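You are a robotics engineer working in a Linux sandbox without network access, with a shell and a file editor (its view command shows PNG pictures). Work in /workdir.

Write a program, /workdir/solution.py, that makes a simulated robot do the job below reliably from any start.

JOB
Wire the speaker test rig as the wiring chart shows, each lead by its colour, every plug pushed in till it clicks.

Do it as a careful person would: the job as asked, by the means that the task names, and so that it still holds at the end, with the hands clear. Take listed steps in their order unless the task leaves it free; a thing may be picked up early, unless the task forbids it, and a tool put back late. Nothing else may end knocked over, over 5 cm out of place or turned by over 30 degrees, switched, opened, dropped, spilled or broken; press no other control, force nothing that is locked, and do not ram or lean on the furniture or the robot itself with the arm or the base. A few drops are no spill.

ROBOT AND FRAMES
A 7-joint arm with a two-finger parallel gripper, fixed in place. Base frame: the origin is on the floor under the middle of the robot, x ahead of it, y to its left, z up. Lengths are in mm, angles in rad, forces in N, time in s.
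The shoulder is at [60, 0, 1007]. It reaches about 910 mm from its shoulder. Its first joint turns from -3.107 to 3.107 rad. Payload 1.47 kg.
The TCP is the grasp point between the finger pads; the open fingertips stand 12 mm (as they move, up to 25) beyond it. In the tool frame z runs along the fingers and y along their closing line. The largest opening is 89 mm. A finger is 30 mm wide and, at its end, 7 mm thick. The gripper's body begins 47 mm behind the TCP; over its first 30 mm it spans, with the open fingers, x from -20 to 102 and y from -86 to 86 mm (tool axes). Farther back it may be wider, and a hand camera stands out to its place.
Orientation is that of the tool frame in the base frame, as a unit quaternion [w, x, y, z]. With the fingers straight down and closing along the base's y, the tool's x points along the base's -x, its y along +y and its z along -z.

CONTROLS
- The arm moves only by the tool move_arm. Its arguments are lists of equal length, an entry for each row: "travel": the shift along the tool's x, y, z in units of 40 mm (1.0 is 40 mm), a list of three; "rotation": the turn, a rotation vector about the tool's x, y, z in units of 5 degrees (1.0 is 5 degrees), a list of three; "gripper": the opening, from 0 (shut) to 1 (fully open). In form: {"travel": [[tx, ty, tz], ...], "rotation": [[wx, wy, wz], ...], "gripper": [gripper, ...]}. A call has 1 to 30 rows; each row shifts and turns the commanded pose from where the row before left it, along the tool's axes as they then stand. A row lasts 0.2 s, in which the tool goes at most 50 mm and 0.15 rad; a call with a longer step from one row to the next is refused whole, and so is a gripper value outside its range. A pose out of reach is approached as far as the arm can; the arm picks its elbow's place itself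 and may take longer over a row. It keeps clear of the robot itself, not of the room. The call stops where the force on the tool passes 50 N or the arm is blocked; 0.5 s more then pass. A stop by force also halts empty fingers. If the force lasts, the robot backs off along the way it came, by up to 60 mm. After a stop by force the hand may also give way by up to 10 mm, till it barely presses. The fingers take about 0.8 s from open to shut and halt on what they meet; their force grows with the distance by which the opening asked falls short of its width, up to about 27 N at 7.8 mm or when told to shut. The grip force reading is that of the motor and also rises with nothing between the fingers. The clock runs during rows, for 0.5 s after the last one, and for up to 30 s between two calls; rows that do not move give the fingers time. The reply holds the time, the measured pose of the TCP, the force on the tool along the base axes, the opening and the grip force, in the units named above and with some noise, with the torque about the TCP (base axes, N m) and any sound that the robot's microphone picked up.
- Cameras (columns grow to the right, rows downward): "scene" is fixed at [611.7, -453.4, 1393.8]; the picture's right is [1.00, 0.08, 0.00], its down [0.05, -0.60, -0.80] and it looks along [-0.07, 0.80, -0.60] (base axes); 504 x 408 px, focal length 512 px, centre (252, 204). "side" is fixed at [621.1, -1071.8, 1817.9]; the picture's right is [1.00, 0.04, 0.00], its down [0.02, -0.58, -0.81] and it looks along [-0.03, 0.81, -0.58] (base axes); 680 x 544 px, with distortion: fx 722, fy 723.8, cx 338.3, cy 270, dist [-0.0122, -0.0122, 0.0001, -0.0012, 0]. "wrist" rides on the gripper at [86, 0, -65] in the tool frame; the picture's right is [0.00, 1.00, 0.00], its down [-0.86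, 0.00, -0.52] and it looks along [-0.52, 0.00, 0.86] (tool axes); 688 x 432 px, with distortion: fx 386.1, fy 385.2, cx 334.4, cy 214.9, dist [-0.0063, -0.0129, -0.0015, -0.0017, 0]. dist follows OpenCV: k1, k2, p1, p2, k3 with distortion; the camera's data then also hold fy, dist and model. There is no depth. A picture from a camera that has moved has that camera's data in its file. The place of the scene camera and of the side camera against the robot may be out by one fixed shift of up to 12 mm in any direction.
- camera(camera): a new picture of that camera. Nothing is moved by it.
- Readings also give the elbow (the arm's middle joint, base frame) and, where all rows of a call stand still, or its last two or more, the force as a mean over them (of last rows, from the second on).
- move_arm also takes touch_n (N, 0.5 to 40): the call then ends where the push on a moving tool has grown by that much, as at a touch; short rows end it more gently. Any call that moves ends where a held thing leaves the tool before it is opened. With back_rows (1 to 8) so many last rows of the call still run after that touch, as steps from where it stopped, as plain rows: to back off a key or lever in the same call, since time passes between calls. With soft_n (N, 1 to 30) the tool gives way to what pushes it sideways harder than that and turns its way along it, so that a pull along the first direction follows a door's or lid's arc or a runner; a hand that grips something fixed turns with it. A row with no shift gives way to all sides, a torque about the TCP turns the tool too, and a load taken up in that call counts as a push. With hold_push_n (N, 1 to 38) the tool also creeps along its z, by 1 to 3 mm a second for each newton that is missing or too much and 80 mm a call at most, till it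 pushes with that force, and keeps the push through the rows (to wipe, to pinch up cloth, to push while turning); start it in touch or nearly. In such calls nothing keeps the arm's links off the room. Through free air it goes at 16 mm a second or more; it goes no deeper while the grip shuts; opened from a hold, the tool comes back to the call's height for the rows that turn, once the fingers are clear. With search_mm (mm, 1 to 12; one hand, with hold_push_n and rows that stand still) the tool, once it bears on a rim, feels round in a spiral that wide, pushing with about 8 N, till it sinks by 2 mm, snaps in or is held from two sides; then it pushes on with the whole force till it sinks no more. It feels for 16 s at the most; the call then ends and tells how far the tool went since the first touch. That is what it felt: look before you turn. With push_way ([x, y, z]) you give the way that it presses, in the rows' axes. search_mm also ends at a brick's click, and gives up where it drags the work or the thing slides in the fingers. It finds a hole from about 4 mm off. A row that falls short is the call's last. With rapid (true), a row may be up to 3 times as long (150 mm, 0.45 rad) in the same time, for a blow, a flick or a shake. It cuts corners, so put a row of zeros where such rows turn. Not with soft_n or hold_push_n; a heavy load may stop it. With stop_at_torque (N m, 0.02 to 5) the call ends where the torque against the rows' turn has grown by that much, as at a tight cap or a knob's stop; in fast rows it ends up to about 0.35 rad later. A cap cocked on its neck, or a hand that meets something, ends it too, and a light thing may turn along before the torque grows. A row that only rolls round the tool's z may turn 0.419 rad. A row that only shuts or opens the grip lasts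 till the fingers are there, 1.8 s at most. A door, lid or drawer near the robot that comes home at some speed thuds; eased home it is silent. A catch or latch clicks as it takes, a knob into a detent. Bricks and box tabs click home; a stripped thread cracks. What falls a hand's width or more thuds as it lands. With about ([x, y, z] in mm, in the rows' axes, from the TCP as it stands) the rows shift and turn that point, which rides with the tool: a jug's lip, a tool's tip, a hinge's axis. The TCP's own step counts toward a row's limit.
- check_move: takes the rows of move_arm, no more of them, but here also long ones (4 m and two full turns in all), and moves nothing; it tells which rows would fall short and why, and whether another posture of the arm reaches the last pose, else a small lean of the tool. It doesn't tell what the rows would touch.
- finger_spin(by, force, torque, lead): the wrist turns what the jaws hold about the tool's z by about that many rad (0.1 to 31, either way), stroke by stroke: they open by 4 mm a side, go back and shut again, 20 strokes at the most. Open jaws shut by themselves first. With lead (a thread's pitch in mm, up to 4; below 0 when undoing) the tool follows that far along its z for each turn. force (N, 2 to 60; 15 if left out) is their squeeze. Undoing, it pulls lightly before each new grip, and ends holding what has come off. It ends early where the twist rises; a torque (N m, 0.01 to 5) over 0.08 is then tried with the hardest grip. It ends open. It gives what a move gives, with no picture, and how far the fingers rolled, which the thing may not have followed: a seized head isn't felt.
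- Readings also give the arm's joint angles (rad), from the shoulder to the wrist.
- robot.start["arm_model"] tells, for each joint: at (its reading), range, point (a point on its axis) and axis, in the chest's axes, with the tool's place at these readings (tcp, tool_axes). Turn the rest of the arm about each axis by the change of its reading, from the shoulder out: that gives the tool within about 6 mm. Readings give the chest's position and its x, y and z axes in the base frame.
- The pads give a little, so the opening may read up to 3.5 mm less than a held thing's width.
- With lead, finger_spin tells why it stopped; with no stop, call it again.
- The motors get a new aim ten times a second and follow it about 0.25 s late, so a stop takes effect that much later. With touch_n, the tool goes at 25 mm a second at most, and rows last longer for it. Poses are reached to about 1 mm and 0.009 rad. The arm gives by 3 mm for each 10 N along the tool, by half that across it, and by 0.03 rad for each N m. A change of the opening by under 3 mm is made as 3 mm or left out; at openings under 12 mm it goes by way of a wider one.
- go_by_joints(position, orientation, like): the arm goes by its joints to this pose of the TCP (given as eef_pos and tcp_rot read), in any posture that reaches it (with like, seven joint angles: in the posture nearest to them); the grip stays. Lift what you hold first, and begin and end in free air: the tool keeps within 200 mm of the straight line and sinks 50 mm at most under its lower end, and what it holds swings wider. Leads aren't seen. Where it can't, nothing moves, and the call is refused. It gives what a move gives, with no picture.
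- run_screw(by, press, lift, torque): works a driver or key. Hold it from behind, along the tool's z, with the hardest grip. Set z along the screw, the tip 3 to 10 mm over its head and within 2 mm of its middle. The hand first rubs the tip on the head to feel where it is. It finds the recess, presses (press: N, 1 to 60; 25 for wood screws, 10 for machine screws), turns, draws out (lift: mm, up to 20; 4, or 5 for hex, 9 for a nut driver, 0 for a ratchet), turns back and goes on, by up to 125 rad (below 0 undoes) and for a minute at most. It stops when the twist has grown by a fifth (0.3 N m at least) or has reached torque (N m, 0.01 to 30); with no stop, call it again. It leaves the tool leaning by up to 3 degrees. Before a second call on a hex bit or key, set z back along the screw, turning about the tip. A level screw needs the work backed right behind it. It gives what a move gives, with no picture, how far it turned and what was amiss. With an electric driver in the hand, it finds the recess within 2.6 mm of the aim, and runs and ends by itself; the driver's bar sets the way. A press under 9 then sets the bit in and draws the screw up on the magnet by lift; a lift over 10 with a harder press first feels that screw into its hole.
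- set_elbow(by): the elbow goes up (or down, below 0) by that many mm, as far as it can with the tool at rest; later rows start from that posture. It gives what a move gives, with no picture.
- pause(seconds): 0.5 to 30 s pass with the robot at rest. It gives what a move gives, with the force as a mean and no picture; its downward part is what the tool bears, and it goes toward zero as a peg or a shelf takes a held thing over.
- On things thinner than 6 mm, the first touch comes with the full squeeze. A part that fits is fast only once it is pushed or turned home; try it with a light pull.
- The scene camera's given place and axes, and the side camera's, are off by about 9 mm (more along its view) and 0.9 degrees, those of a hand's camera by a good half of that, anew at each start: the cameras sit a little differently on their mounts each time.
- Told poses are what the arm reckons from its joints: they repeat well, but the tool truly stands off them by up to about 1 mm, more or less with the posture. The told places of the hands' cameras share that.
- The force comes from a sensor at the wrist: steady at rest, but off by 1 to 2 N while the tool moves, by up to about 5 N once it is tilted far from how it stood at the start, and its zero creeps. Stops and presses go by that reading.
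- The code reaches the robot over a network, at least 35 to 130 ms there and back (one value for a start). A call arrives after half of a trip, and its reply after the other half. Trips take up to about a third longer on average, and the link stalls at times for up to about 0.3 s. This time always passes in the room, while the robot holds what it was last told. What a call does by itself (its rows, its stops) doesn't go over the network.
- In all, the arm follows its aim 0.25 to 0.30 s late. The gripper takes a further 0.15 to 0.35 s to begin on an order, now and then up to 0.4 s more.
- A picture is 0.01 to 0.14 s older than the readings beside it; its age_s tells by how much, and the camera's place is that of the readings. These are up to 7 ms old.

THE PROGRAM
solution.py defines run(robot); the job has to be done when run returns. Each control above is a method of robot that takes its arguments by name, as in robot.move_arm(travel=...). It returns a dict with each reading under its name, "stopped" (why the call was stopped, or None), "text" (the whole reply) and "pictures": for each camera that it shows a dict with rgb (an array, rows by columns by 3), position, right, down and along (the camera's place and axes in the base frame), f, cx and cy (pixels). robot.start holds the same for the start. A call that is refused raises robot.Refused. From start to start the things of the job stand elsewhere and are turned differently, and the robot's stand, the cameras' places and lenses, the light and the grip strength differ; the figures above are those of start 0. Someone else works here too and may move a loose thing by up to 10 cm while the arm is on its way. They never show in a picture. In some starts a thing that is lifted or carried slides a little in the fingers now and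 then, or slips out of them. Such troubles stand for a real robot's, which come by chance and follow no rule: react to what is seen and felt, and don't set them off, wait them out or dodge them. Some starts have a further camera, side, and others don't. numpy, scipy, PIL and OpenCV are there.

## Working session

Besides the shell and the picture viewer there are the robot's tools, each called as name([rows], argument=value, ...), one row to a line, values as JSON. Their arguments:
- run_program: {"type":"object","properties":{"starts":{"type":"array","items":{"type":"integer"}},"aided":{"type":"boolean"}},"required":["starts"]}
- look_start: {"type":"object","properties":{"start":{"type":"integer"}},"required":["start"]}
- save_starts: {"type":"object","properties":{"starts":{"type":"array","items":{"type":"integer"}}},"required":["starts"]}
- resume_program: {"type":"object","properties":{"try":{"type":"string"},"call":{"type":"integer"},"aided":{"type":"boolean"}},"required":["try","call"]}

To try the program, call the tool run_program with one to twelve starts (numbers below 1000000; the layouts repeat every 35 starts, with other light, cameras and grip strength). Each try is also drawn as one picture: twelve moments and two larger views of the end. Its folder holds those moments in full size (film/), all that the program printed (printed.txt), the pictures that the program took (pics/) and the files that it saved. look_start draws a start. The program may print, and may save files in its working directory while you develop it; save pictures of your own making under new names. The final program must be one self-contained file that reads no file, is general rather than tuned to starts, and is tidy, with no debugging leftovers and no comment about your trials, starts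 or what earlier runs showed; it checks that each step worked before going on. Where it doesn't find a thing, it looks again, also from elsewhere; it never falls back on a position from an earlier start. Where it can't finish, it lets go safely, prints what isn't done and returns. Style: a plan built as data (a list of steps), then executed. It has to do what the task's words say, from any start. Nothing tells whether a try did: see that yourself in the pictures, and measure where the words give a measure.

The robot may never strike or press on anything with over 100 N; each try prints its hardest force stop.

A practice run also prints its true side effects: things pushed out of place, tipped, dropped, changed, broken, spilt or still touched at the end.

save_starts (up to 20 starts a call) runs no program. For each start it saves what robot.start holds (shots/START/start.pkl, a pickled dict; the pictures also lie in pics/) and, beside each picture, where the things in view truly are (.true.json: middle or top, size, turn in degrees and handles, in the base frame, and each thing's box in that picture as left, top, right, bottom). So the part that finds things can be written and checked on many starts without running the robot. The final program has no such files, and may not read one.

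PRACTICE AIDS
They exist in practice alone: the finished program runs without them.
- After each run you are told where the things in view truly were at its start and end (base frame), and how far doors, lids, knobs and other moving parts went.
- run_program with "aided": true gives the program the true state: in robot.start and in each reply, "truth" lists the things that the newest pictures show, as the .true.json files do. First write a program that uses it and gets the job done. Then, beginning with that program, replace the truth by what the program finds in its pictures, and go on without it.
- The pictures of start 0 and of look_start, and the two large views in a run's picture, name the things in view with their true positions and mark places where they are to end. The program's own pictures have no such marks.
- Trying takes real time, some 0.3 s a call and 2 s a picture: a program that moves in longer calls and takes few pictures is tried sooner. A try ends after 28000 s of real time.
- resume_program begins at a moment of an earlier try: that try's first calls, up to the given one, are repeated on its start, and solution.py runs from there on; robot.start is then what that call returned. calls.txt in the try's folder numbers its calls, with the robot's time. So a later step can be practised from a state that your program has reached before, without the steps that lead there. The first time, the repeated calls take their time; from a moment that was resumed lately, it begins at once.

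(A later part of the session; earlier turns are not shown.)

```bash
cd /workdir && cat parts/p4_job.py
```

```text
class Job:
    """The steps of the job, and what is known about the rig and the leads."""

    def __init__(self, robot):
        self.robot, self.arm = robot, Arm(robot)
        self.rig, self.mount = None, np.zeros(6)
        self.filled, self.last_seen = {}, {}
        self.held = None

    def look(self):
        return View(self.robot.camera(camera="wrist")["pictures"]["wrist"], self.mount)

    def strain(self, poses, side):
        return max(self.arm.joints.solve(place, axes, side)[1] for place, axes in poses)

    def easiest(self, poses):
        """Of poses that serve alike, the first that is easy, or else the least strained."""
        strains = []
        for pose in poses:
            strains.append(self.strain([pose], self.arm.side))
            if strains[-1] < 0.3:
                break
        return poses[int(np.argmin(strains))]

    def rise(self, height):
        u, v, w = self.rig.local(self.arm.place)
        if w < height - 5:
            self.arm.move(self.rig.at(u, min(v, -45.0), height))

    def take_side(self, side):
        """Swing the elbow over. The hand makes a whole turn as it does, so this is done high up."""
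        if side != self.arm.side:
            self.rise(110)
            poses = [self.rig.pose(-60, -110, 310, heading) for heading in (0, 25, -25, 50, -50)]
            self.arm.go(*self.easiest(poses))
            self.arm.side = side
            self.arm.go(*self.easiest(poses))

    def find_rig(self):
        arm = self.arm
        for bearing, reach in ((28, 430), (45, 430), (10, 430), (28, 520), (28, 360), (62, 430), (-10, 430)):
            bearing, heading = np.radians(bearing), np.radians(bearing + 12)
            arm.go(direction(bearing) * 500 + UP * 1050, hand_axes(heading, np.radians(12)))
            arm.move(direction(bearing) * reach + UP * 1030, hand_axes(heading, np.radians(28)), opening=0, rest=1)
            self.rig = locate_rig(self.look())
            if self.rig:
                return
        raise Trouble("the rig was not found")

    def calibrate(self):
        sightings = []
        for pose in CALIBRATION_POSES:
            self.arm.go(*self.rig.pose(*pose))
            view = self.look()
            seen = {number: see_socket(view, self.rig, number) for number in range(len(SOCKETS))}
            seen = {number: pixel for number, pixel in seen.items() if pixel is not None}
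            if seen:
                sightings.append((view, list(seen), np.array(list(seen.values()))))
        if len(sightings) < 5:
            raise Trouble("too few sockets were seen")
        self.rig, self.mount, miss = calibrate(sightings, self.rig)
        if miss > 1.5:
            raise Trouble("the sockets do not fit the rig's layout")
        return miss

    def loose(self, scene, colour):
        """The plugs of a colour in a picture that lie on the table and are in no socket."""
        def is_in(plug, socket):
            pixel = scene.view.pixels(plug.at(CONE_MIDDLE))
            cone = self.rig.sockets[socket] + CONE_MIDDLE * self.rig.ahead
            return np.linalg.norm(scene.view.on_plane(pixel, cone, UP)[0] - cone) < 9

        return [plug for plug in scene.plugs(colour) if not any(is_in(plug, socket) for socket in self.filled)]

    def survey(self, colour):
        """Look from above till the lead's loose plugs are found. Gives them from left to right."""
        wanted = 2 - list(self.filled.values()).count(colour)
        near = self.last_seen.get(colour, 0.0)
        stations = [(np.clip(near, -260, 170), -115)]
        stations += sorted(((u, v) for u in (-260, -60, 150) for v in (-100, -165)), key=lambda at: abs(at[0] - near))
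        found = []
        self.rise(110)
        for u, v in stations:
            self.arm.go(*self.easiest([self.rig.pose(u, v, 200, heading) for heading in (0, 20, -20, 40, -40)]))
            scene = Scene(self.look(), self.rig)
            for other in scene.maps:
                plugs = self.loose(scene, other)
                clear = [self.rig.local(plug.front)[0] for plug in plugs if plug.likeness > CLEAR]
                if clear:
                    self.last_seen[other] = np.mean(clear)
                if other == colour:
                    found = distinct(found + plugs)[:wanted]
            if len(found) == wanted and found[-1].likeness > CLEAR:
                break
        if not found:
            raise Trouble(f"no loose {colour} plug was found")
        left = sum(plug.across for plug in found)
        return sorted(found, key=lambda plug: -plug.at(CONE_MIDDLE) @ left)

    def grasp_pose(self, plug, lift=0.0, ahead=0.0):
        return plug.at(ahead - GRASP_BEHIND) + UP * (FINGER_BELOW - PLUG_RADIUS + lift), hand_axes(plug.heading, TILT)

    def hover(self, plug, skew):
        """Look again from close by, till the plug lies where it was last seen."""
        for _ in range(3):
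            self.arm.go(*self.grasp_pose(plug.turned(skew), 85))
            before = plug
            near = self.loose(Scene(self.look(), self.rig), plug.colour)
            plug = min(near, key=lambda other: np.linalg.norm(other.front - before.front), default=None)
            if plug is None or np.linalg.norm(plug.at(-15) - before.at(-15)) > 25 or plug.axis @ before.axis < 0.9:
                raise Trouble(f"the {before.colour} plug is no longer there")
            if np.linalg.norm(plug.front - before.front) < 8 and plug.axis @ before.axis > 0.993:
                break
        return plug

    def feel(self, plug, ahead):
        """Lower the open fingers on both sides of the plug till they touch. Gives how far above the table that is."""
        arm = self.arm
        arm.move(*self.grasp_pose(plug, 6, ahead), step=4, touch_n=4)
        if not arm.reply["stopped"]:
            arm.move(*self.grasp_pose(plug, -4, ahead), step=0.8, touch_n=2)
        arm.shift(UP * 0.4)
        return self.rig.local(arm.place)[2] - FINGER_BELOW

    def comb(self, plug):
        """Come down at the pin and draw the fingers back along the plug, which clears the cables that cross it."""
        arm = self.arm
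        for ahead in (COMB, COMB / 2):
            if self.rig.clearance(*self.grasp_pose(plug, 0, ahead)) > 2:
                arm.shift(UP * 35, step=12)
                arm.move(*self.grasp_pose(plug, 40, ahead))
                if self.feel(plug, ahead) < 3:
                    arm.shift(UP * 0.4 - plug.axis * ahead, step=2.5, rest=1, touch_n=8)
                    return
        raise Trouble(f"something lies across the {plug.colour} plug")

    def take(self, plug, skew):
        """Grip the plug by its flats, with the fingertips just off the table."""
        arm = self.arm
        arm.move(opening=GRASP_OPENING + 35 * abs(skew))
        plug = self.hover(plug, skew).turned(skew)
        arm.go(*self.grasp_pose(plug, 40))
        if self.feel(plug, 0.0) > 4.3:
            self.comb(plug)
        arm.move(opening=0, rest=1)
        if not 11.5 < arm.reply["opening"] < 16:
            raise Trouble(f"the fingers did not close on the {plug.colour} plug's flats")
        self.held = gripped(plug.colour)

    def check_hold(self):
        if self.arm.reply["opening"] < 11:
            raise Trouble(f"the {self.held.colour} plug slipped out")

    def hanging_pose(self, u, clearance):
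        """An easy pose in which the lead hangs free, its lower plug over u and so far off the table."""
        poses = []
        for tilt, heading in ((22, 0), (10, 0), (32, 0), (0, 0), (10, 15), (-12, 0), (0, 20), (-12, 20), (-12, 35),
                              (40, 0), (22, -20), (10, -30)):
            place, axes = self.rig.pose(u, -120, HANG + clearance + 0.65 * (tilt - 22), heading, tilt)
            poses.append((place + direction(self.rig.heading + np.radians(heading)) * (70 - 0.6 * tilt), axes))
        return self.easiest(poses)

    def carry(self, u, free_side):
        """Lift the lead till it hangs, take it across, and lower it at u with its free plug to that side."""
        arm, rig = self.arm, self.rig
        self.rise(100)
        first, last = rig.local(arm.place)[0], u + 60 * free_side
        for at in np.linspace(first, last, 2 + int(abs(last - first) / 250)):
            arm.glide(*self.hanging_pose(at, 28))
            self.check_hold()
        arm.glide(*self.hanging_pose(last, -25))
        arm.glide(*self.easiest([rig.pose(u, -80, 100, heading, 22) for heading in (0, 15, -15, 30)]))
        self.check_hold()

    def lay_down(self):
        arm = self.arm
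        u, v, w = self.rig.local(arm.place)
        arm.move(self.rig.at(u, min(v - 15, -90), 45), step=12)
        arm.shift(UP * (FINGER_BELOW + 0.5 - 45), step=1.5, touch_n=3)
        self.let_go()

    def let_go(self):
        self.arm.move(opening=GRASP_OPENING, rest=1)
        self.held = None
        if self.rig.local(self.arm.place)[1] > -36:
            self.arm.shift(-self.rig.ahead * 8, step=8)
        self.arm.shift(UP * 30, step=15)

    def in_hand(self):
        return Plug(self.arm.place + self.arm.axes @ self.held.front, self.arm.axes @ self.held.axis, self.held.colour)

    def socket_pose(self, mouth, depth, lift=0.0):
        """The tool's pose that holds the plug in line with a socket, its tip so deep in."""
        axes = hand_axes(self.rig.heading, np.arctan2(self.held.axis[2], -self.held.axis[0]))
        return mouth + self.rig.ahead * depth + UP * lift - axes @ self.held.at(PIN_LENGTH), axes

    def see_held(self, socket):
        """Measure the plug in the fingers and the socket's mouth in one picture."""
        arm, rig, view = self.arm, self.rig, self.look()
        angles = np.linspace(0, 2 * np.pi, 24)[:, None]
        face = view.sample(view.rgb, rig.sockets[socket] + 6.5 * (np.cos(angles) * UP + np.sin(angles) * rig.right))
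        self.held = gripped(self.held.colour)
        plug = fit_held(view, self.in_hand(), np.median(face, axis=0))
        if plug.likeness < 0.1:
            raise Trouble(f"the {plug.colour} plug does not show between the fingers")
        if abs(np.arctan2(*(plug.axis @ arm.axes * [-1, 1, 1])[[2, 0]]) - TILT) > np.radians(13):
            raise Trouble(f"the {plug.colour} plug is askew in the fingers")
        self.held = Plug((plug.front - arm.place) @ arm.axes, plug.axis @ arm.axes, plug.colour)
        pixel = see_socket(view, rig, socket, 4.0)
        return rig.sockets[socket] if pixel is None else view.on_plane(pixel, rig.origin, rig.ahead)[0]

    def line_up(self, socket):
        """Hold the plug just short of the socket. Gives the place of the socket's mouth."""
        arm, mouth = self.arm, self.rig.sockets[socket]
        self.rise(100)
        arm.go(*self.socket_pose(mouth, -24, 45))
        for _ in range(3):
            place, axes = self.socket_pose(mouth, -24, -3)
            if np.linalg.norm(place - arm.place) < 3.5:
                break
            arm.move(place, axes, rest=2)
            self.check_hold()
            mouth = self.see_held(socket)
        return mouth

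    def depth(self):
        return self.rig.local(self.in_hand().at(PIN_LENGTH))[1]

    def enter(self, mouth):
        """Bring the pin into the socket, trying round the expected place where it meets the front."""
        arm, rig = self.arm, self.rig
        for up, right in ENTRY_TRIES:
            place, axes = self.socket_pose(mouth + up * UP + right * rig.right, -6)
            arm.move(place, axes, step=8, rest=2)
            if np.linalg.norm(place - arm.place) > 0.5:
                arm.move(place, axes, rest=2)
            self.check_hold()
            rest = arm.force()
            arm.shift(rig.ahead * 18, step=1.0, rest=2, touch_n=7)
            if self.depth() > 8:
                return rest
            arm.shift(-rig.ahead * 5, step=5)
        raise Trouble("the pin did not enter the socket")

    def push_home(self, rest, last, limit):
        """Push on in short steps, giving way to the sides, till the click, the last v or the limit of force."""
        arm, rig, clicks = self.arm, self.rig, self.arm.clicks
        for _ in range(30):
            aside, push, down = (arm.force() - rest) @ rig.axes * [1, -1, 1]
            room = last - rig.local(arm.place)[1]
            if arm.clicks > clicks or push > limit or room < 0.3:
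                break
            give = np.clip(0.15 * np.array([aside, 0.0, down]), -0.8, 0.8)
            step = np.clip(min(room / 2, (limit + 10 - push) / 5), 1.5, 4.0)
            arm.shift(rig.axes @ give + rig.ahead * step, step=2.0, rest=2)
        reached = rig.local(arm.place)[1]
        arm.shift(-rig.ahead * max(0.0, 0.12 * (push - 3)), rest=2)
        return arm.clicks > clicks, reached

    def push_from_behind(self, mouth):
        """Fork the fingers round the cone and push on the back of the body. Gives how far the plug still sticks out."""
        arm, rig = self.arm, self.rig
        seated = mouth + rig.ahead * (BODY[0][0] - FINGER_AHEAD) + UP * (FINGER_CORNER_BELOW - 0.5)
        for back in (12, 22, 32):
            arm.move(opening=GRASP_OPENING - 4, rest=1)
            arm.move(seated - rig.ahead * back, hand_axes(rig.heading, TILT), step=6)
            arm.move(opening=FORK_OPENING, rest=2)
            if arm.reply["opening"] < FORK_OPENING + 2:
                break
        end = rig.local(seated)[1]
        clicked, reached = self.push_home(arm.force(), end + 5, 42)
        if not clicked and reached > end + 4:
            raise Trouble("the plug is not in its socket")
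        return 0.0 if clicked else max(0.0, end - reached)

    def push_by_flats(self, mouth, out):
        """Grip a plug that sticks out so far anew, which sets it straight, and push again."""
        arm, rig = self.arm, self.rig
        arm.move(opening=GRASP_OPENING - 4, rest=1)
        arm.move(mouth - rig.ahead * (out + GRASP_BEHIND + 2) + UP * (FINGER_BELOW - PLUG_RADIUS), step=6, rest=2)
        rest = arm.force()
        arm.move(opening=0, rest=2)
        return self.push_home(rest, -FINGER_AHEAD, 30)[0]

    def press_in(self, mouth):
        """Get a plug home that sits part of the way in a tight socket."""
        for _ in range(3):
            out = self.push_from_behind(mouth)
            if out == 0 or self.push_by_flats(mouth, out):
                return
        raise Trouble("the plug did not click")

    def insert(self, socket):
        colour = self.held.colour
        mouth = self.line_up(socket)
        clicked, _ = self.push_home(self.enter(mouth), -FINGER_AHEAD, 30)
        self.held = None
        if not clicked:
            self.press_in(mouth)
        self.let_go()
        self.filled[socket] = colour
        self.last_seen[colour] = SOCKET_U[socket]

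    def recover(self):
        """After a step went wrong: put down what the fingers still hold, and open them."""
        if self.held and self.arm.reply["opening"] > 2:
            self.lay_down()
        else:
            self.let_go()

    def plan_grasp(self, plug, goal):
        """Pick the elbow's side, and by how much the fingers are to turn the plug as they close on it."""
        skews = [skew for skew in np.radians([0, 8, -8, 16, -16, 24, -24])
                 if min(self.rig.clearance(*self.grasp_pose(plug.turned(skew), lift)) for lift in (0, 40, 85)) > 3]
        options = [(np.inf, 0, 0)]
        for side in (self.arm.side, -self.arm.side):
            at_goal = self.strain([goal], side)
            for skew in skews:
                strain = self.strain([self.grasp_pose(plug.turned(skew), lift) for lift in (0, 85)], side)
                options.append((max(strain, at_goal) + 3 * abs(skew) + 0.4 * (side != self.arm.side), side, skew))
                if strain < 0.4:
                    break
            if min(options)[0] < 0.6:
                break
        cost, side, skew = min(options)
        if cost == np.inf:
            raise Trouble(f"the {plug.colour} plug is out of reach")
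        self.take_side(side)
        return skew

    def park(self, colour, hold, u):
        plug = self.survey(colour)[hold]
        self.take(plug, self.plan_grasp(plug, self.rig.pose(u, -100, 30, 0, 22)))
        self.carry(u, 1 if hold == 0 else -1)
        self.lay_down()
        self.last_seen[colour] = u - 40

    def plug_in(self, colour, hold, socket, land=None):
        plug = self.survey(colour)[hold]
        self.take(plug, self.plan_grasp(plug, self.rig.pose(SOCKET_U[socket], -30, 56, 0, 22)))
        if land is not None:
            self.carry(land, 1 if hold == 0 else -1)
        self.insert(socket)

    def inspect(self, socket, colour):
        """See that a plug is home in its socket, and put that right where it isn't."""
        for aside, heading in ((0, 0), (-45, -15), (45, 15)):
            self.rise(110)
            self.arm.go(*self.easiest([self.rig.pose(SOCKET_U[socket] + aside, -75, 190, heading + more, 0)
                                       for more in (0, 15, -15, 30)]))
            out = Scene(self.look(), self.rig).sticks_out(socket, colour)
            if out is not None:
                break
        else:
            self.filled.pop(socket, None)
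            return self.plug_in(colour, 0, socket)
        if out > 3:
            self.arm.go(*self.rig.pose(SOCKET_U[socket], -65 - out, 100, 0, 22))
            self.press_in(self.rig.sockets[socket])
            self.let_go()
        self.filled[socket] = colour
        return out


CALIBRATION_POSES = [(0, -130, 220, 0, 20, 0), (-130, -110, 150, -15, 20, 0), (-100, -70, 100, 0, 25, 20),
                     (-100, -50, 150, 10, -5, -15), (0, -60, 100, 0, 22, 0), (30, -70, 130, 0, 30, -25),
                     (120, -80, 100, 0, 22, 0), (170, -110, 140, 40, 20, 0), (60, -110, 200, 0, 0, 20),
                     (0, -120, 120, 0, 35, 0)]
PLAN = [("find_rig",), ("calibrate",), ("park", "white", -1, -240), ("plug_in", "blue", -1, 6, 140),
        ("plug_in", "blue", 0, 4), ("plug_in", "red", 0, 5, 70),
        ("plug_in", "red", 0, 7), ("plug_in", "yellow", -1, 3), ("plug_in", "yellow", 0, 2),
        ("plug_in", "white", -1, 1), ("plug_in", "white", 0, 0)]
PLAN += [("inspect", socket, colour) for socket, colour in enumerate("white white yellow yellow blue red blue red".split())]


def run(robot):
    job = Job(robot)
    for name, *details in PLAN:
        for attempt in range(5):
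            try:
                getattr(job, name)(*details)
                break
            except Trouble as trouble:
                print(trouble)
                job.recover()
        else:
            return
```

```bash
cd /workdir && cat parts/p2_rig.py parts/p3_plugs.py
```

```text
class View:
    """One picture with its camera. The mount is a correction [turn, shift] in the camera's own axes."""

    def __init__(self, picture, mount=np.zeros(6)):
        self.rgb = np.asarray(picture["rgb"], np.float32)
        self.gray = self.rgb.mean(axis=2)
        self.told_place = np.array(picture["position"], float)
        left, _, right = np.linalg.svd(np.column_stack([picture["right"], picture["down"], picture["along"]]))
        self.told_axes = left @ right
        self.focal = np.array([picture["f"], picture.get("fy", picture["f"])], float)
        self.centre = np.array([picture["cx"], picture["cy"]], float)
        self.distortion = np.array(picture.get("dist", np.zeros(5)), float)
        self.set_mount(mount)

    def set_mount(self, mount):
        self.place = self.told_place + self.told_axes @ mount[3:]
        self.axes = self.told_axes @ turn(mount[:3])

    def pixels(self, points):
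        local = (np.asarray(points) - self.place) @ self.axes
        depth = np.maximum(local[..., 2], 1e-3)
        x, y = np.clip(local[..., 0] / depth, -1.6, 1.6), np.clip(local[..., 1] / depth, -1.2, 1.2)
        k1, k2, p1, p2, k3 = self.distortion
        r2 = x * x + y * y
        gain = 1 + r2 * (k1 + r2 * (k2 + r2 * k3))
        bent = np.stack([x * gain + 2 * p1 * x * y + p2 * (r2 + 2 * x * x),
                         y * gain + 2 * p2 * x * y + p1 * (r2 + 2 * y * y)], axis=-1)
        return bent * self.focal + self.centre

    def rays(self, pixels):
        matrix = np.array([[self.focal[0], 0, self.centre[0]], [0, self.focal[1], self.centre[1]], [0, 0, 1]])
        flat = cv2.undistortPoints(np.asarray(pixels, float).reshape(-1, 1, 2), matrix, self.distortion)[:, 0]
        return unit(np.c_[flat, np.ones(len(flat))] @ self.axes.T)

    def on_plane(self, pixels, point, normal):
        rays = self.rays(pixels)
        return self.place + rays * ((point - self.place) @ normal / (rays @ normal))[:, None]

    def shows(self, points, margin=2):
        at = self.pixels(points)
        return np.all((at >= margin) & (at < np.array(self.gray.shape[::-1]) - margin), axis=-1)

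    def sample(self, image, points):
        """The image's values where these points appear."""
        at = self.pixels(points).astype(np.float32)
        flat = at.reshape(-1, 2)
        width = min(len(flat), 4096)
        grid = np.resize(flat, (-(-len(flat) // width), width, 2))
        values = cv2.remap(image, grid, None, cv2.INTER_LINEAR, borderMode=cv2.BORDER_REPLICATE)
        return values.reshape(-1, *image.shape[2:])[:len(flat)].reshape(at.shape[:-1] + image.shape[2:])


class Rig:
    """The row of boxes: its frame and the places of its sockets."""

    def __init__(self, origin, heading):
        self.origin, self.heading = np.array(origin, float), heading
        self.ahead = direction(heading)
        self.right = np.cross(self.ahead, UP)
        self.axes = np.column_stack([self.right, self.ahead, UP])
        self.table = self.origin[2]
        self.sockets = self.at(SOCKET_U, 0.0, SOCKET_HEIGHT)

    def at(self, u, v, w):
        return self.origin + np.stack(np.broadcast_arrays(u, v, w), axis=-1) @ self.axes.T

    def local(self, points):
        return (points - self.origin) @ self.axes

    def pose(self, u, v, w, heading=0.0, tilt=0.0, roll=0.0):
        """A pose of the tool, its angles in degrees."""
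        return self.at(u, v, w), hand_axes(self.heading + np.radians(heading), np.radians(tilt), np.radians(roll))

    def clearance(self, place, axes):
        """How far the hand stays off the boxes in this pose."""
        u, v, w = self.local(place + HAND @ axes.T).T
        return min(np.max([left - u, u - right, -v, w - top], axis=0).min() for left, right, top in BOXES)


def dark_spots(view):
    """Pixels of small dark spots that have light all round them."""
    gray = cv2.GaussianBlur(view.gray, (0, 0), 0.7)
    shade = gray / (cv2.morphologyEx(gray, cv2.MORPH_CLOSE, np.ones((13, 13), np.uint8)) + 1)
    labels, count = ndimage.label(shade < 0.72)
    spots = []
    for number, box in enumerate(ndimage.find_objects(labels), 1):
        rows, columns = np.nonzero(labels[box] == number)
        if 4 <= len(rows) <= 130 and len(rows) > 0.5 * labels[box].size and max(labels[box].shape) <= 14:
            weight = 0.8 - shade[box][rows, columns]
            spots.append([np.average(columns, weights=weight) + box[1].start,
                          np.average(rows, weights=weight) + box[0].start])
    return np.array(spots).reshape(-1, 2)


def green_on_top(view, rig):
    """Whether the crossover's green lid is where this placing of the rig has it."""
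    colour = view.sample(view.rgb, rig.at(np.linspace(-50, 50, 11)[:, None], [12.0, 25.0], 80.0))
    return np.mean(colour[..., 1] > 1.08 * colour[..., [0, 2]].max(axis=-1)) > 0.35


def locate_rig(view):
    """Match the row of sockets to the dark spots of one picture. Their spacing gives the distance."""
    spots = dark_spots(view)
    if len(spots) < 5:
        return None
    rays = view.rays(spots)
    spots, rays = spots[rays[:, 2] < -0.2], rays[rays[:, 2] < -0.2]
    slopes = rays / -rays[:, 2:]
    found = []
    for first, second in ((1, 5), (3, 6), (2, 5), (0, 3), (4, 7)):
        span = slopes[None] - slopes[:, None]
        drop = (SOCKET_U[second] - SOCKET_U[first]) / (np.linalg.norm(span, axis=2) + 1e-9)
        facing = span[..., 0] * slopes[:, None, 1] - span[..., 1] * slopes[:, None, 0] > 0
        for i, j in zip(*np.nonzero(facing & (drop > 120) & (drop < 650))):
            right = unit(span[i, j])
            middle = view.place + slopes[i] * drop[i, j] - right * SOCKET_U[first]
            misses = np.linalg.norm(view.pixels(middle + SOCKET_U[:, None] * right)[:, None] - spots, axis=2)
            score = np.maximum(0, 1 - (misses.min(axis=1) / 3.5) ** 2).sum()
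            if score > 5.2:
                found.append((score, middle - UP * SOCKET_HEIGHT, np.arctan2(right[0], -right[1])))
    for _, origin, heading in sorted(found, key=lambda match: -match[0]):
        if green_on_top(view, Rig(origin, heading)):
            return Rig(origin, heading)
    return None


def see_socket(view, rig, index, reach=9.0):
    """The pixel of a socket's middle, or None where it isn't seen whole and free."""
    cell = 0.25
    steps = np.arange(-reach - 7, reach + 7.1, cell)
    grid = rig.sockets[index] + steps[None, :, None] * rig.right + steps[:, None, None] * UP
    if not view.shows(grid[::8, ::8]).all() or unit(rig.sockets[index] - view.place) @ rig.ahead < 0.4:
        return None
    patch = view.sample(view.gray, grid)
    across = np.arange(-7, 7.1, cell)
    radius = np.hypot(across[:, None], across)
    ring = (radius > SOCKET_RADIUS + 1.6) & (radius < 7)
    fit = cv2.matchTemplate(patch, (radius > SOCKET_RADIUS).astype(np.float32), cv2.TM_CCOEFF_NORMED)
    _, best, _, (column, row) = cv2.minMaxLoc(fit)
    window = (slice(row, row + len(across)), slice(column, column + len(across)))
    light, dark = np.median(patch[window][ring]), patch[window][radius < 1.5].mean()
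    if best < 0.8 or dark > 0.7 * light or np.ptp(np.percentile(patch[window][ring], [2, 98])) > 0.45 * (light - dark):
        return None
    weight = np.clip((light - patch[window]) / (light - dark) - 0.25, 0, 0.5) * (radius < SOCKET_RADIUS + 2)
    return view.pixels((grid[window] * weight[..., None]).sum(axis=(0, 1)) / weight.sum())


def calibrate(sightings, rig):
    """Fit the camera's mount and the rig's frame to sightings (view, socket numbers, pixels)."""
    scale = np.array([0.01, 0.01, 0.01, 1.0, 1.0, 1.0])

    def misses(x):
        sockets, errors = Rig(x[6:9], x[9] / 100).sockets, [x[:3] / 3, x[3:6] / 15]
        for view, numbers, pixels in sightings:
            view.set_mount(x[:6] * scale)
            errors.append((view.pixels(sockets[numbers]) - pixels).ravel())
        return np.concatenate(errors)

    fit = least_squares(misses, np.r_[np.zeros(6), rig.origin, rig.heading * 100], loss="soft_l1")
    return Rig(fit.x[6:9], fit.x[9] / 100), fit.x[:6] * scale, np.median(np.abs(fit.fun[6:]))


class Plug:
    """A plug's pose: the middle of its body's front and the way its pin points."""

    def __init__(self, front, axis, colour=None, likeness=1.0):
        self.front, self.axis, self.colour, self.likeness = front, axis, colour, likeness
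        self.heading = np.arctan2(axis[1], axis[0])
        self.across = unit(np.cross(UP, axis))

    def at(self, s, t=0.0):
        s, t = np.broadcast_arrays(s, t)
        return self.front + s[..., None] * self.axis + t[..., None] * self.across

    def turned(self, angle):
        """The same plug, swung round the place where the fingers take it."""
        axis = turn(UP * angle) @ self.axis
        return Plug(self.at(-20.0) + 20 * axis, axis, self.colour)

    def outline(self, view, rings):
        """The corners of a part's outline in a picture. The part is given as (s, radius) of its rings."""
        angles = (np.arange(8) + 0.5) * np.pi / 4
        spokes = np.cos(angles)[:, None] * self.across + np.sin(angles)[:, None] * np.cross(self.axis, self.across)
        pixels = view.pixels(np.concatenate([self.at(s) + spokes * radius / np.cos(np.pi / 8) for s, radius in rings]))
        return pixels[cv2.convexHull(pixels.astype(np.float32), returnPoints=False)[:, 0]]


def gripped(colour):
    """A plug as the fingers take it from the table, in the tool's frame."""
    axes = hand_axes(0.0, TILT)
    return Plug(np.array([GRASP_BEHIND, 0.0, PLUG_RADIUS - FINGER_BELOW - 0.4]) @ axes, axes[0], colour)


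def distinct(plugs):
    """One sighting for each plug, the clearest first."""
    kept = []
    for plug in sorted(plugs, key=lambda plug: -plug.likeness):
        if all(np.linalg.norm(plug.at(-15) - other.at(-15)) > 12 for other in kept):
            kept.append(plug)
    return kept


def cover(corners, pixels):
    """How far a convex outline covers each of these pixels, from 0 to 1."""
    normals = unit((np.roll(corners, -1, axis=0) - corners + 1e-9) @ np.array([[0.0, -1.0], [1.0, 0.0]]))
    return np.clip(0.5 - (pixels @ normals.T - np.sum(normals * corners, axis=1)).max(axis=-1) / 2, 0, 1)


def ramp(value, none, full):
    return np.clip((value - none) / (full - none), 0, 1).astype(np.float32)


class Scene:
    """One picture of the table, sorted into the leads' colours by how it differs from the wood."""

    def __init__(self, view, rig):
        self.view, self.rig = view, rig
        table = rig.at(np.arange(-400.0, 255.0, 5.0)[:, None], np.arange(-225.0, -10.0, 5.0), 0.0)
        shades = np.log(cv2.GaussianBlur(view.rgb, (0, 0), 0.7) + 4)
        shades -= np.median(view.sample(shades, table[view.shows(table)]), axis=0)
        wide = cv2.medianBlur(np.clip(128 + 80 * shades.mean(axis=2), 0, 255).astype(np.uint8), 91)
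        red, green, blue = shades.transpose(2, 0, 1) - np.clip((wide.astype(np.float32) - 128) / 80, -0.5, 0.5)
        warm, cool, light = red - green, blue - red, (red + green + blue) / 3
        self.maps = {"red": ramp(warm, 0.2, 0.55), "blue": ramp(cool, 0.65, 1.05) * ramp(blue, -0.55, -0.2),
                     "yellow": ramp(green - blue, 0.15, 0.45) * ramp(warm, 0.45, 0.3),
                     "white": ramp(cool, 0.08, 0.21) * ramp(cool, 0.75, 0.55) * ramp(light, -0.3, -0.05)}
        dull = ramp(self.maps["red"] + self.maps["blue"] + self.maps["yellow"], 0.8, 0.3)
        self.black, self.metal = ramp(red, -0.55, -1.05) * ramp(blue, -0.1, -0.5), ramp(light, -0.1, -0.3) * dull

    def likeness(self, colour, cones, headings):
        """How much a plug of this colour shows with its black cone at these places, at these headings."""
        axes = np.stack([np.cos(headings), np.sin(headings), 0 * headings], axis=-1)

        def share(image, along, aside):
            s, t = (grid.ravel()[:, None] for grid in np.meshgrid(along, aside))
            spots = cones[..., None, :] + (s - CONE_MIDDLE) * axes[..., None, :] + t * np.cross(UP, axes)[..., None, :]
            return (self.view.sample(image, spots) * self.view.shows(spots)).mean(axis=-1)

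        paint, body = self.maps[colour], np.linspace(-26, -4, 6)
        flanks = np.minimum(share(paint, body, [-12.0, -14.0]), share(paint, body, [12.0, 14.0]))
        return ((share(paint, body, [-4.5, 0.0, 4.5]) - flanks) * share(self.black, [-37.0, -35.0, -33.0], [-1.0, 1.0])
                * (0.7 + 0.3 * share(self.metal, np.linspace(12, 26, 4), [0.0]))
                * (1 - share(self.black, [-36.0, -30.0], [-11.0, 11.0])))

    def refine(self, plug):
        """Fit the outlines of body, cone and pin of a plug that lies flat."""
        box = self.view.pixels(plug.at(np.array([-46.0, 36.0])[:, None], np.array([-13.0, 13.0]))).reshape(-1, 2)
        inside = np.zeros(self.black.shape, np.uint8)
        cv2.fillConvexPoly(inside, np.round(box[[0, 1, 3, 2]]).astype(np.int32), 1)
        rows, columns = np.nonzero(inside)
        pixels = np.c_[columns, rows].astype(float)
        paint, black, metal = (image[rows, columns] for image in (self.maps[plug.colour], self.black, self.metal))
        cone_nearer = plug.axis @ (plug.front - self.view.place) > 0

        def moved(x):
            return Plug(plug.at(x[0], x[1]), direction(plug.heading + x[2] / 20), plug.colour, plug.likeness)

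        def misses(x):
            body, cone, pin = (cover(moved(x).outline(self.view, part), pixels) for part in (BODY, CONE, PIN))
            body, cone, pin = ((body * (1 - cone), cone, pin * (1 - body)) if cone_nearer else
                               (body * (1 - pin), cone * (1 - body), pin))
            return np.r_[body - paint, cone - black, 0.5 * (pin - metal)]

        return moved(least_squares(misses, np.zeros(3), max_nfev=20, ftol=1e-5).x)

    def sticks_out(self, socket, colour):
        """How far a plug of this colour stands out of its seat in a socket. None where none shows in it."""
        outs, plug = np.arange(-8.0, 30.0, 0.5), Plug(self.rig.sockets[socket], self.rig.ahead)

        def share(image, along):
            return self.view.sample(image, plug.at((along - outs[:, None])[..., None], [-1.5, 0.0, 1.5])).mean(axis=(1, 2))

        fit = share(self.black, np.arange(-40.0, -29.0)) * share(self.maps[colour], np.arange(-24.0, -12.0))
        return np.average(outs, weights=np.maximum(0, fit - 0.7 * fit.max())) if fit.max() > 0.25 else None

    def plugs(self, colour):
        """The plugs of this colour that lie on the table, the clearest first."""
        grid = self.rig.at(np.arange(-480.0, TABLE_RIGHT, 1.5), np.arange(TABLE_FRONT, -6.0, 1.5)[:, None], PLUG_RADIUS)
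        black = cv2.GaussianBlur(self.view.sample(self.black, grid) * self.view.shows(grid), (0, 0), 1.5)
        paint = cv2.blur(self.view.sample(self.maps[colour], grid), (17, 17))
        steep = unit(grid - self.view.place)[..., 2] < -0.5
        cones = grid[(black > 0.3) & (black >= cv2.dilate(black, np.ones((3, 3))) - 0.08) & (paint > 0.05) & steep]
        if len(cones) == 0:
            return []
        headings = np.radians(np.arange(0.0, 360.0, 5.0))
        bodies = cones[:, None] + 20 * np.array([direction(heading) for heading in headings])
        scores = self.likeness(colour, cones[:, None], headings) * (self.rig.local(bodies)[..., 1] < -6)
        found = []
        while scores.max() > 0.55 and len(found) < 3:
            number, way = np.unravel_index(scores.argmax(), scores.shape)
            axis = direction(headings[way])
            found.append(self.refine(Plug(cones[number] - CONE_MIDDLE * axis, axis, colour, scores.max())))
            scores[np.linalg.norm(cones - cones[number], axis=1) < 8] = 0
            for s in (-25.0, -15.0, -5.0):
                scores[np.linalg.norm(bodies - found[-1].at(s), axis=2) < 11] = 0
        return found


def fit_held(view, expected, backdrop):
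    """The pose of the plug in the fingers, from the rim of its black cone and the front edge of its body.

    The plug is seen from behind, against a plain backdrop of this colour.
    """
    rgb = cv2.GaussianBlur(view.rgb, (0, 0), 0.5)
    bright = rgb.max(axis=2)
    tint = np.log((rgb + 8) / (backdrop + 8))
    shade = tint.mean(axis=2)
    foreign = np.tanh(np.hypot(4 * np.linalg.norm(tint - shade[..., None], axis=2), 1.5 * shade)).astype(np.float32)
    frame = np.column_stack([expected.axis, expected.across, np.cross(expected.axis, expected.across)])

    def ring(x, s, angles, radii):
        """Points round the plug when it is moved by x: ahead, aside and up at its cone, pitch and yaw."""
        axes = frame @ turn(np.radians(x[:, 3:]) @ [[0, -1, 0], [0, 0, 1]])
        local = np.c_[np.full(len(angles), s - BODY[0][0]), radii * np.sin(angles), radii * np.cos(angles)]
        return (expected.at(BODY[0][0]) + x[:, :3] @ frame.T)[:, None] + local @ axes.transpose(0, 2, 1)

    def cone_edge(x):
        angles = np.radians(np.linspace(-90, 90, 19))
        inside, outside, level = (view.sample(bright, ring(x, CONE[1][0], angles, CONE[1][1] + by)) for by in (-0.35, 0.35, 1.2))
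        return np.minimum((outside - inside) / (level + 10), 0.8).mean(axis=1)

    def front_edge(x):
        angles = np.radians([-56, -50, -44, -38, -32, -16, -10, -4, 4, 10, 16, 32, 38, 44, 50, 56])
        flats = 1 / np.cos((angles + np.pi / 8) % (np.pi / 4) - np.pi / 8)
        inside, outside, beyond = (ring(x, BODY[2][0], angles, (PLUG_RADIUS + by) * flats) for by in (-0.4, 0.4, 1.3))
        step = np.linalg.norm(view.sample(rgb, inside) - view.sample(rgb, outside), axis=2) / np.linalg.norm(backdrop)
        return np.exp(np.log(step + 0.01).mean(axis=1) / 2) * (1 - view.sample(foreign, beyond).mean(axis=1))

    def doubt(x):
        return 0.002 * np.sqrt(1 + (x / [0.4, 1.0, 2.0, 5.0, 0.3]) ** 2).sum(axis=1)

    def best(score, x, *steps):
        grid = x + np.stack(np.meshgrid(*steps, indexing="ij"), axis=-1).reshape(-1, 5)
        return grid[np.argmax(score(grid) - doubt(grid))]

    x = best(cone_edge, np.zeros(5), np.arange(-12, 13, 3), np.arange(-3, 3.1, 0.5), np.arange(-10, 10, 0.35), 0, 0)
    x = best(front_edge, x, 0, 0, 0, np.arange(-24, 24, 0.5), [-1, 0, 1])
    for size in (1.0, 1.0, 0.5, 0.5, 0.25):
        x = best(lambda x: cone_edge(x) + front_edge(x), x,
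                 *(size * np.linspace(-reach, reach, count) for reach, count in ((1.5, 7), (0.2, 3), (0.8, 9), (1, 5), (0.4, 3))))
    rear, front = (ring(x[None], s, np.zeros(1), 0.0)[0, 0] for s in (BODY[0][0], 0.0))
    return Plug(front, unit(front - rear), expected.colour, min(cone_edge(x[None])[0], front_edge(x[None])[0]))
```

```bash
cd /workdir && cat parts/dev.py parts/dev2.py build.sh edit.py sm.sh looks.py x_force.py; ls runs; ls runs/019*
```

```text
import pickle,sys,time as _time,traceback
LOG=[]; OUT=open('log.txt','w')
np.set_printoptions(suppress=True,linewidth=220,precision=1)
def say(*a): OUT.write(' '.join(map(str,a))+'\n'); OUT.flush()
def keep(**k): LOG.append(k)
def dump(): pickle.dump(LOG,open('log.pkl','wb'))
_Job,_Arm,_run=Job,Arm,run
JOB=[None]
def tplug(t):
    y,p=np.radians(t['yaw']+90),np.radians(t.get('tilt',90)); ax=direction(y)*np.sin(p)-UP*np.cos(p)
    return Plug(np.array(t['centre'])+5*ax,ax,t['name'].split()[0])
def show(rig,p): return '(%.0f,%.0f,%.0f h%.0f p%.0f)'%(*rig.local(p.front),np.degrees(wrap(p.heading-rig.heading)),np.degrees(np.arcsin(p.axis[2])))
class Arm(_Arm):
    calls=0
    def note(self,reply):
        r=_Arm.note(self,reply); j=JOB[0]; Arm.calls+=1
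        who=[f.name for f in traceback.extract_stack()[:-1] if f.name not in('move','shift','hop','note','wrapped')][-1]
        short=reply.get('out of reach, approached as far as the arm can')
        if j and j.rig:
            if short or (reply.get('heard') and (who,reply['heard'])!=('push_home','snap')) or (reply.get('stopped') and who not in('feel','lay_down')): say('   !',who,'call',Arm.calls-1,j.rig.local(self.place),(reply.get('stopped') or '')[:60].replace('the force on the tool changed by as much as','touch'),short or '',reply.get('heard') or '')
            keep(tag='move',who=who,call=Arm.calls-1,at=j.rig.local(self.place),force=self.force()@j.rig.axes,opening=reply['opening'],angles=self.angles,heard=reply.get('heard'),stopped=reply.get('stopped'))
        return r
    def hop(self,*a):
        ok=_Arm.hop(self,*a)
        if not ok: Arm.calls+=1; say('   ! hop refused',a[0],a[2])
        return ok
    def go(self,*a,**k):
        ok=_Arm.go(self,*a,**k)
        if not ok: say('   ! go failed',a[0],self.place,self.angles)
        return ok
class Job(_Job):
    def __init__(self,robot): _Job.__init__(self,robot); JOB[0]=self; self.truth=[]
    def look(self):
        rep=self.robot.camera(camera='wrist'); Arm.calls+=1; pic=rep['pictures']['wrist']
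        self.truth=[tplug(t) for t in rep.get('truth') or [] if t['name'].endswith(' plug')]
        who=[f.name for f in traceback.extract_stack()[:-1] if f.name!='wrapped'][-1]
        keep(tag='look',who=who,call=Arm.calls-1,pic=pic,place=self.arm.place,axes=self.arm.axes,opening=self.arm.reply['opening'],truth=rep.get('truth'),mount=self.mount,rig=self.rig and (self.rig.origin,self.rig.heading),filled=dict(self.filled),held=self.held and (self.held.front,self.held.axis,self.held.colour))
        return View(pic,self.mount)
def trace(name,after=None):
    f=getattr(Job,name)
    def wrapped(self,*a,**k):
        if not after: say(name,*a,'call',Arm.calls-1,'t',self.arm.reply['time'])
        try: r=f(self,*a,**k)
        except Trouble as t: say('  TROUBLE in',name,t); raise
        if after: after(self,r,*a)
        return r
    setattr(Job,name,wrapped)
def run(robot):
    try: _run(robot)
    finally:
        say('end; filled',JOB[0].filled,'calls',Arm.calls); dump()
def after_held(s,r,k):
    p=s.in_hand(); t=min(s.truth,key=lambda q:np.linalg.norm(q.front-p.front),default=None)
    n=Plug(np.array([-(GRASP_BEHIND*np.cos(TILT)-21.8*np.sin(TILT)),0,GRASP_BEHIND*np.sin(TILT)+21.8*np.cos(TILT)]),np.array([-np.cos(TILT),0,np.sin(TILT)]))
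    say('  held tip-nom',s.arm.axes@(s.held.at(30)-n.at(30))@s.rig.axes,'p%.0f'%np.degrees(np.arcsin(s.held.axis[2])-TILT),*(['tip-true',(p.at(30)-t.at(30))@s.rig.axes,'dp%.1f'%np.degrees(p.axis[2]-t.axis[2])] if t else []),'sock',(r-s.rig.sockets[k])@s.rig.axes)
trace('see_held',after_held)
for n in ('park','plug_in','push_from_behind','push_by_flats','recover'): trace(n)
trace('comb',lambda s,r,p:say('  ! combed',s.rig.local(s.arm.place),s.arm.force()))
trace('inspect',lambda s,r,k,c:say('inspect',k,c,r and round(r,1)))
trace('calibrate',lambda s,r:say('calibrated',r.round(2),s.rig.origin,np.degrees(s.rig.heading).round(1),s.mount*[100,100,100,1,1,1]))
trace('survey',lambda s,r,c:say('  found',*[show(s.rig,p)+'%.2f'%p.likeness for p in r],'| true',*[show(s.rig,p) for p in s.truth if p.colour==c and p.front[2]<765]))
trace('take',lambda s,r,p,skew:say('  took at',s.rig.local(s.arm.place),s.arm.reply['opening'],s.arm.reply['gripper_force'],'side',s.arm.side,'skew',round(np.degrees(skew))))
def after_push(s,r,rest,*a):
    M=[]
    for l in LOG[::-1]:
        if l['who']!='push_home': M.append(l); break
        M.append(l)
    M=M[::-1]
    say('  pushed',r[0],s.rig.local(s.arm.place),'gave',(M[-1]['at']-M[0]['at'])[[0,2]],[int(round(-(l['force']-rest@s.rig.axes)[1])) for l in M[-10:]])
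trace('push_home',after_push)
cd /workdir; cat parts/p1_base.py parts/p2_rig.py parts/p3_plugs.py parts/p4_job.py > final.py
if [ "$1" = final ]; then cp final.py solution.py; else cat final.py parts/dev.py parts/dev2.py $1 > solution.py; fi
python3 -m py_compile solution.py
def load(n): return open('/workdir/parts/%s.py'%n).read()
def save(n,t): open('/workdir/parts/%s.py'%n,'w').write(t)
def sub(n,a,b):
    t=load(n); assert t.count(a)==1,(t.count(a),a); save(n,t.replace(a,b))
def rep(name,new,n='p4_job'):
    j=load(n); a=j.index('    def %s('%name)
    b=min([k for k in (j.find('\n    def ',a+5),j.find('\n\n\n',a)+1) if k>0]+[len(j)])
    save(n,j[:a]+(new.strip('\n')+'\n'+j[b:] if new.strip() else j[b+1:]))
for d in /workdir/runs/$1*; do echo "== ${d##*_} filled $(tail -n 30 $d/log.txt | grep 'end;' | grep -o ':' | wc -l)"; grep -E '!|TROUBLE in (take|survey|see_held|push)|False|behind|flats |recover' $d/log.txt | cut -c1-${2:-140} | head -${3:-14}; grep 'took' $d/log.txt | tr -d '[]' | awk '$5>30.6{print "   high",$0}'; done
import sys,pickle,cv2,numpy as np,glob
run=glob.glob('runs/%s*'%sys.argv[1])[0]; L=[l for l in pickle.load(open(run+'/log.pkl','rb')) if l['tag']=='look']
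sel=sys.argv[2:]
L=[l for l in L if l['who'] in sel or str(l['call']) in sel]
cols=3 if len(L)>4 else 2; sc=1 if len(L)<=4 else 0.75
T=[]
for l in L:
    i=np.ascontiguousarray(np.asarray(l['pic']['rgb'])[::-1,::-1,::-1]); i=cv2.resize(i,None,fx=sc,fy=sc,interpolation=cv2.INTER_AREA); cv2.putText(i,'%d %s'%(l['call'],l['who']),(5,20),0,0.6,(0,255,0),2); T.append(i)
while len(T)%cols: T.append(T[0]*0)
cv2.imwrite('tmp/a.png',np.vstack([np.hstack(T[i:i+cols]) for i in range(0,len(T),cols)]))
_ph=Job.push_home
def ph(self,rest,last,limit): return _ph(self,rest,last,limit if limit>35 else 7)
Job.push_home=ph
002_start1
004_start0
005_start0
006_start0
006_start10
006_start15
006_start28
006_start4
006_start9
007_start28
008_start0
008_start10
008_start15
008_start4
009_start10
009_start4
010_start0
011_start0
012_start0
013_start0
014_start0
015_start0
015_start10
016_start10
016_start4
016_start5
016_start8
017_start16
017_start22
018_start1
018_start11
018_start12
018_start13
018_start2
018_start3
018_start6
018_start7
019_start1059
019_start1064
019_start1067
019_start1068
019_start1069
019_start1070
019_start1071
019_start13
runs/019_start1059:
calls.txt
film
film.png
log.pkl
log.txt
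pics
printed.txt
solution.py

runs/019_start1064:
calls.txt
film
film.png
log.pkl
log.txt
pics
printed.txt
solution.py

runs/019_start1067:
calls.txt
film
film.png
log.pkl
log.txt
pics
printed.txt
solution.py

runs/019_start1068:
calls.txt
film
film.png
log.pkl
log.txt
pics
printed.txt
solution.py

runs/019_start1069:
calls.txt
film
film.png
log.pkl
log.txt
pics
printed.txt
solution.py

runs/019_start1070:
calls.txt
film
film.png
log.pkl
log.txt
pics
printed.txt
solution.py

runs/019_start1071:
calls.txt
film
film.png
log.pkl
log.txt
pics
printed.txt
solution.py

runs/019_start13:
calls.txt
film
film.png
log.pkl
log.txt
pics
printed.txt
solution.py
```

View /workdir/start0/pics/000_scene.png

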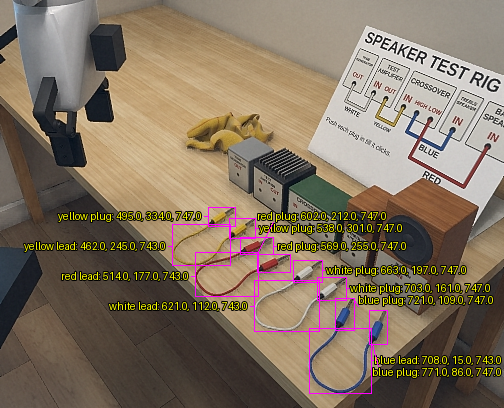

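```bash
cd /workdir && cat runs/019_start1069/log.txt | cut -c1-220 | sed -n 1,70p; sed -n 195,208p runs/019_start1069/calls.txt | cut -c1-400
```

```text
calibrated 0.22 [629.5 326.6 740.1] 45.2 [0.5 0.1 0.2 2.6 0.1 2.1]
park white -1 -240 call 38 t 44.5
  found (64,-102,7 h-12 p0)1.00 (117,-113,7 h-11 p0)1.00 | true
  took at [ 111.1 -139.2   28.7] 14.0 27.5 side 1 skew 0
plug_in blue -1 6 140 call 64 t 97.1
  found (171,-79,7 h26 p0)1.00 (218,-56,7 h27 p0)0.98 | true
  took at [232.2 -79.3  29.1] 14.0 27.9 side 1 skew 0
  held tip-nom [ 0.2  0.9 -1.5] p0 sock [-0. -0. -0.]
  pushed True [104.3 -25.5  55.1] gave [-0.1 -0.8] [2, 5, 7, 12, 17, 22, 17, 17, 18, 15]
plug_in blue 0 4 call 104 t 164.9
  found (13,-76,7 h38 p0)0.97 | true
  took at [ 29.3 -96.6  29.2] 13.6 28.2 side 1 skew 0
  held tip-nom [ 0.7  0.9 -2.2] p0 sock [-0.  0. -0.]
  pushed True [ -0.5 -27.3  55.7] gave [ 0.4 -1.2] [1, 3, 4, 8, 10, 10, 10, 9]
plug_in red 0 5 70 call 132 t 206.7
  found (-56,-83,7 h-17 p0)1.00 (-5,-99,7 h-16 p0)0.99 | true
  took at [ -64.3 -108.7   28.9] 14.0 27.8 side 1 skew 0
  held tip-nom [ 0.6  0.2 -2. ] p1 sock [-0.1  0.   0.2]
  pushed True [ 40.8 -25.5  55.2] gave [ 0.2 -0.4] [3, 4, 5, 11, 18, 23, 13, 16, 16, 13]
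plug_in red 0 7 call 169 t 271.6
  found (167,-94,7 h-54 p0)1.00 | true
  took at [ 146.5 -109.5   28.7] 14.0 27.9 side 1 skew 0
  held tip-nom [ 0.5  0.4 -1.9] p1 sock [-0.1  0.   0.3]
  pushed False [195.9 -23.2  55.4] gave [ 0.3 -0.5] [9, 16, 21, 22, 24, 20, 19, 20, 21, 16]
push_from_behind [768.7 188.2 773.4] call 200 t 318.6
   ! push_from_behind call 203 [193.7 -54.8  56.5] stopped in row 3: the held thing left the tool; the commande  
  pushed False [194.9 -47.7  57.8] gave [1.2 1.3] [0, 2, 2, 2, 3, 3]
  TROUBLE in push_from_behind the plug is not in its socket
  TROUBLE in plug_in the plug is not in its socket
recover call 208 t 331.7
plug_in red 0 7 call 210 t 334.6
  TROUBLE in survey no loose red plug was found
  TROUBLE in plug_in no loose red plug was found
recover call 225 t 350.7
plug_in red 0 7 call 227 t 353.7
  TROUBLE in survey no loose red plug was found
  TROUBLE in plug_in no loose red plug was found
recover call 242 t 367.7
plug_in red 0 7 call 244 t 370.5
  TROUBLE in survey no loose red plug was found
  TROUBLE in plug_in no loose red plug was found
recover call 259 t 388.3
plug_in red 0 7 call 261 t 391.0
  TROUBLE in survey no loose red plug was found
  TROUBLE in plug_in no loose red plug was found
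recover call 276 t 405.5
end; filled {6: 'blue', 4: 'blue', 5: 'red'} calls 279
195 312.2 s move_arm
196 313.6 s move_arm
197 314.9 s move_arm
198 316.1 s move_arm
199 317.4 s move_arm
200 318.6 s move_arm
201 320.9 s move_arm
202 323.1 s move_arm
203 325.1 s move_arm
204 326.5 s move_arm
205 328.0 s move_arm
206 329.2 s move_arm
207 330.4 s move_arm
208 331.7 s move_arm
```

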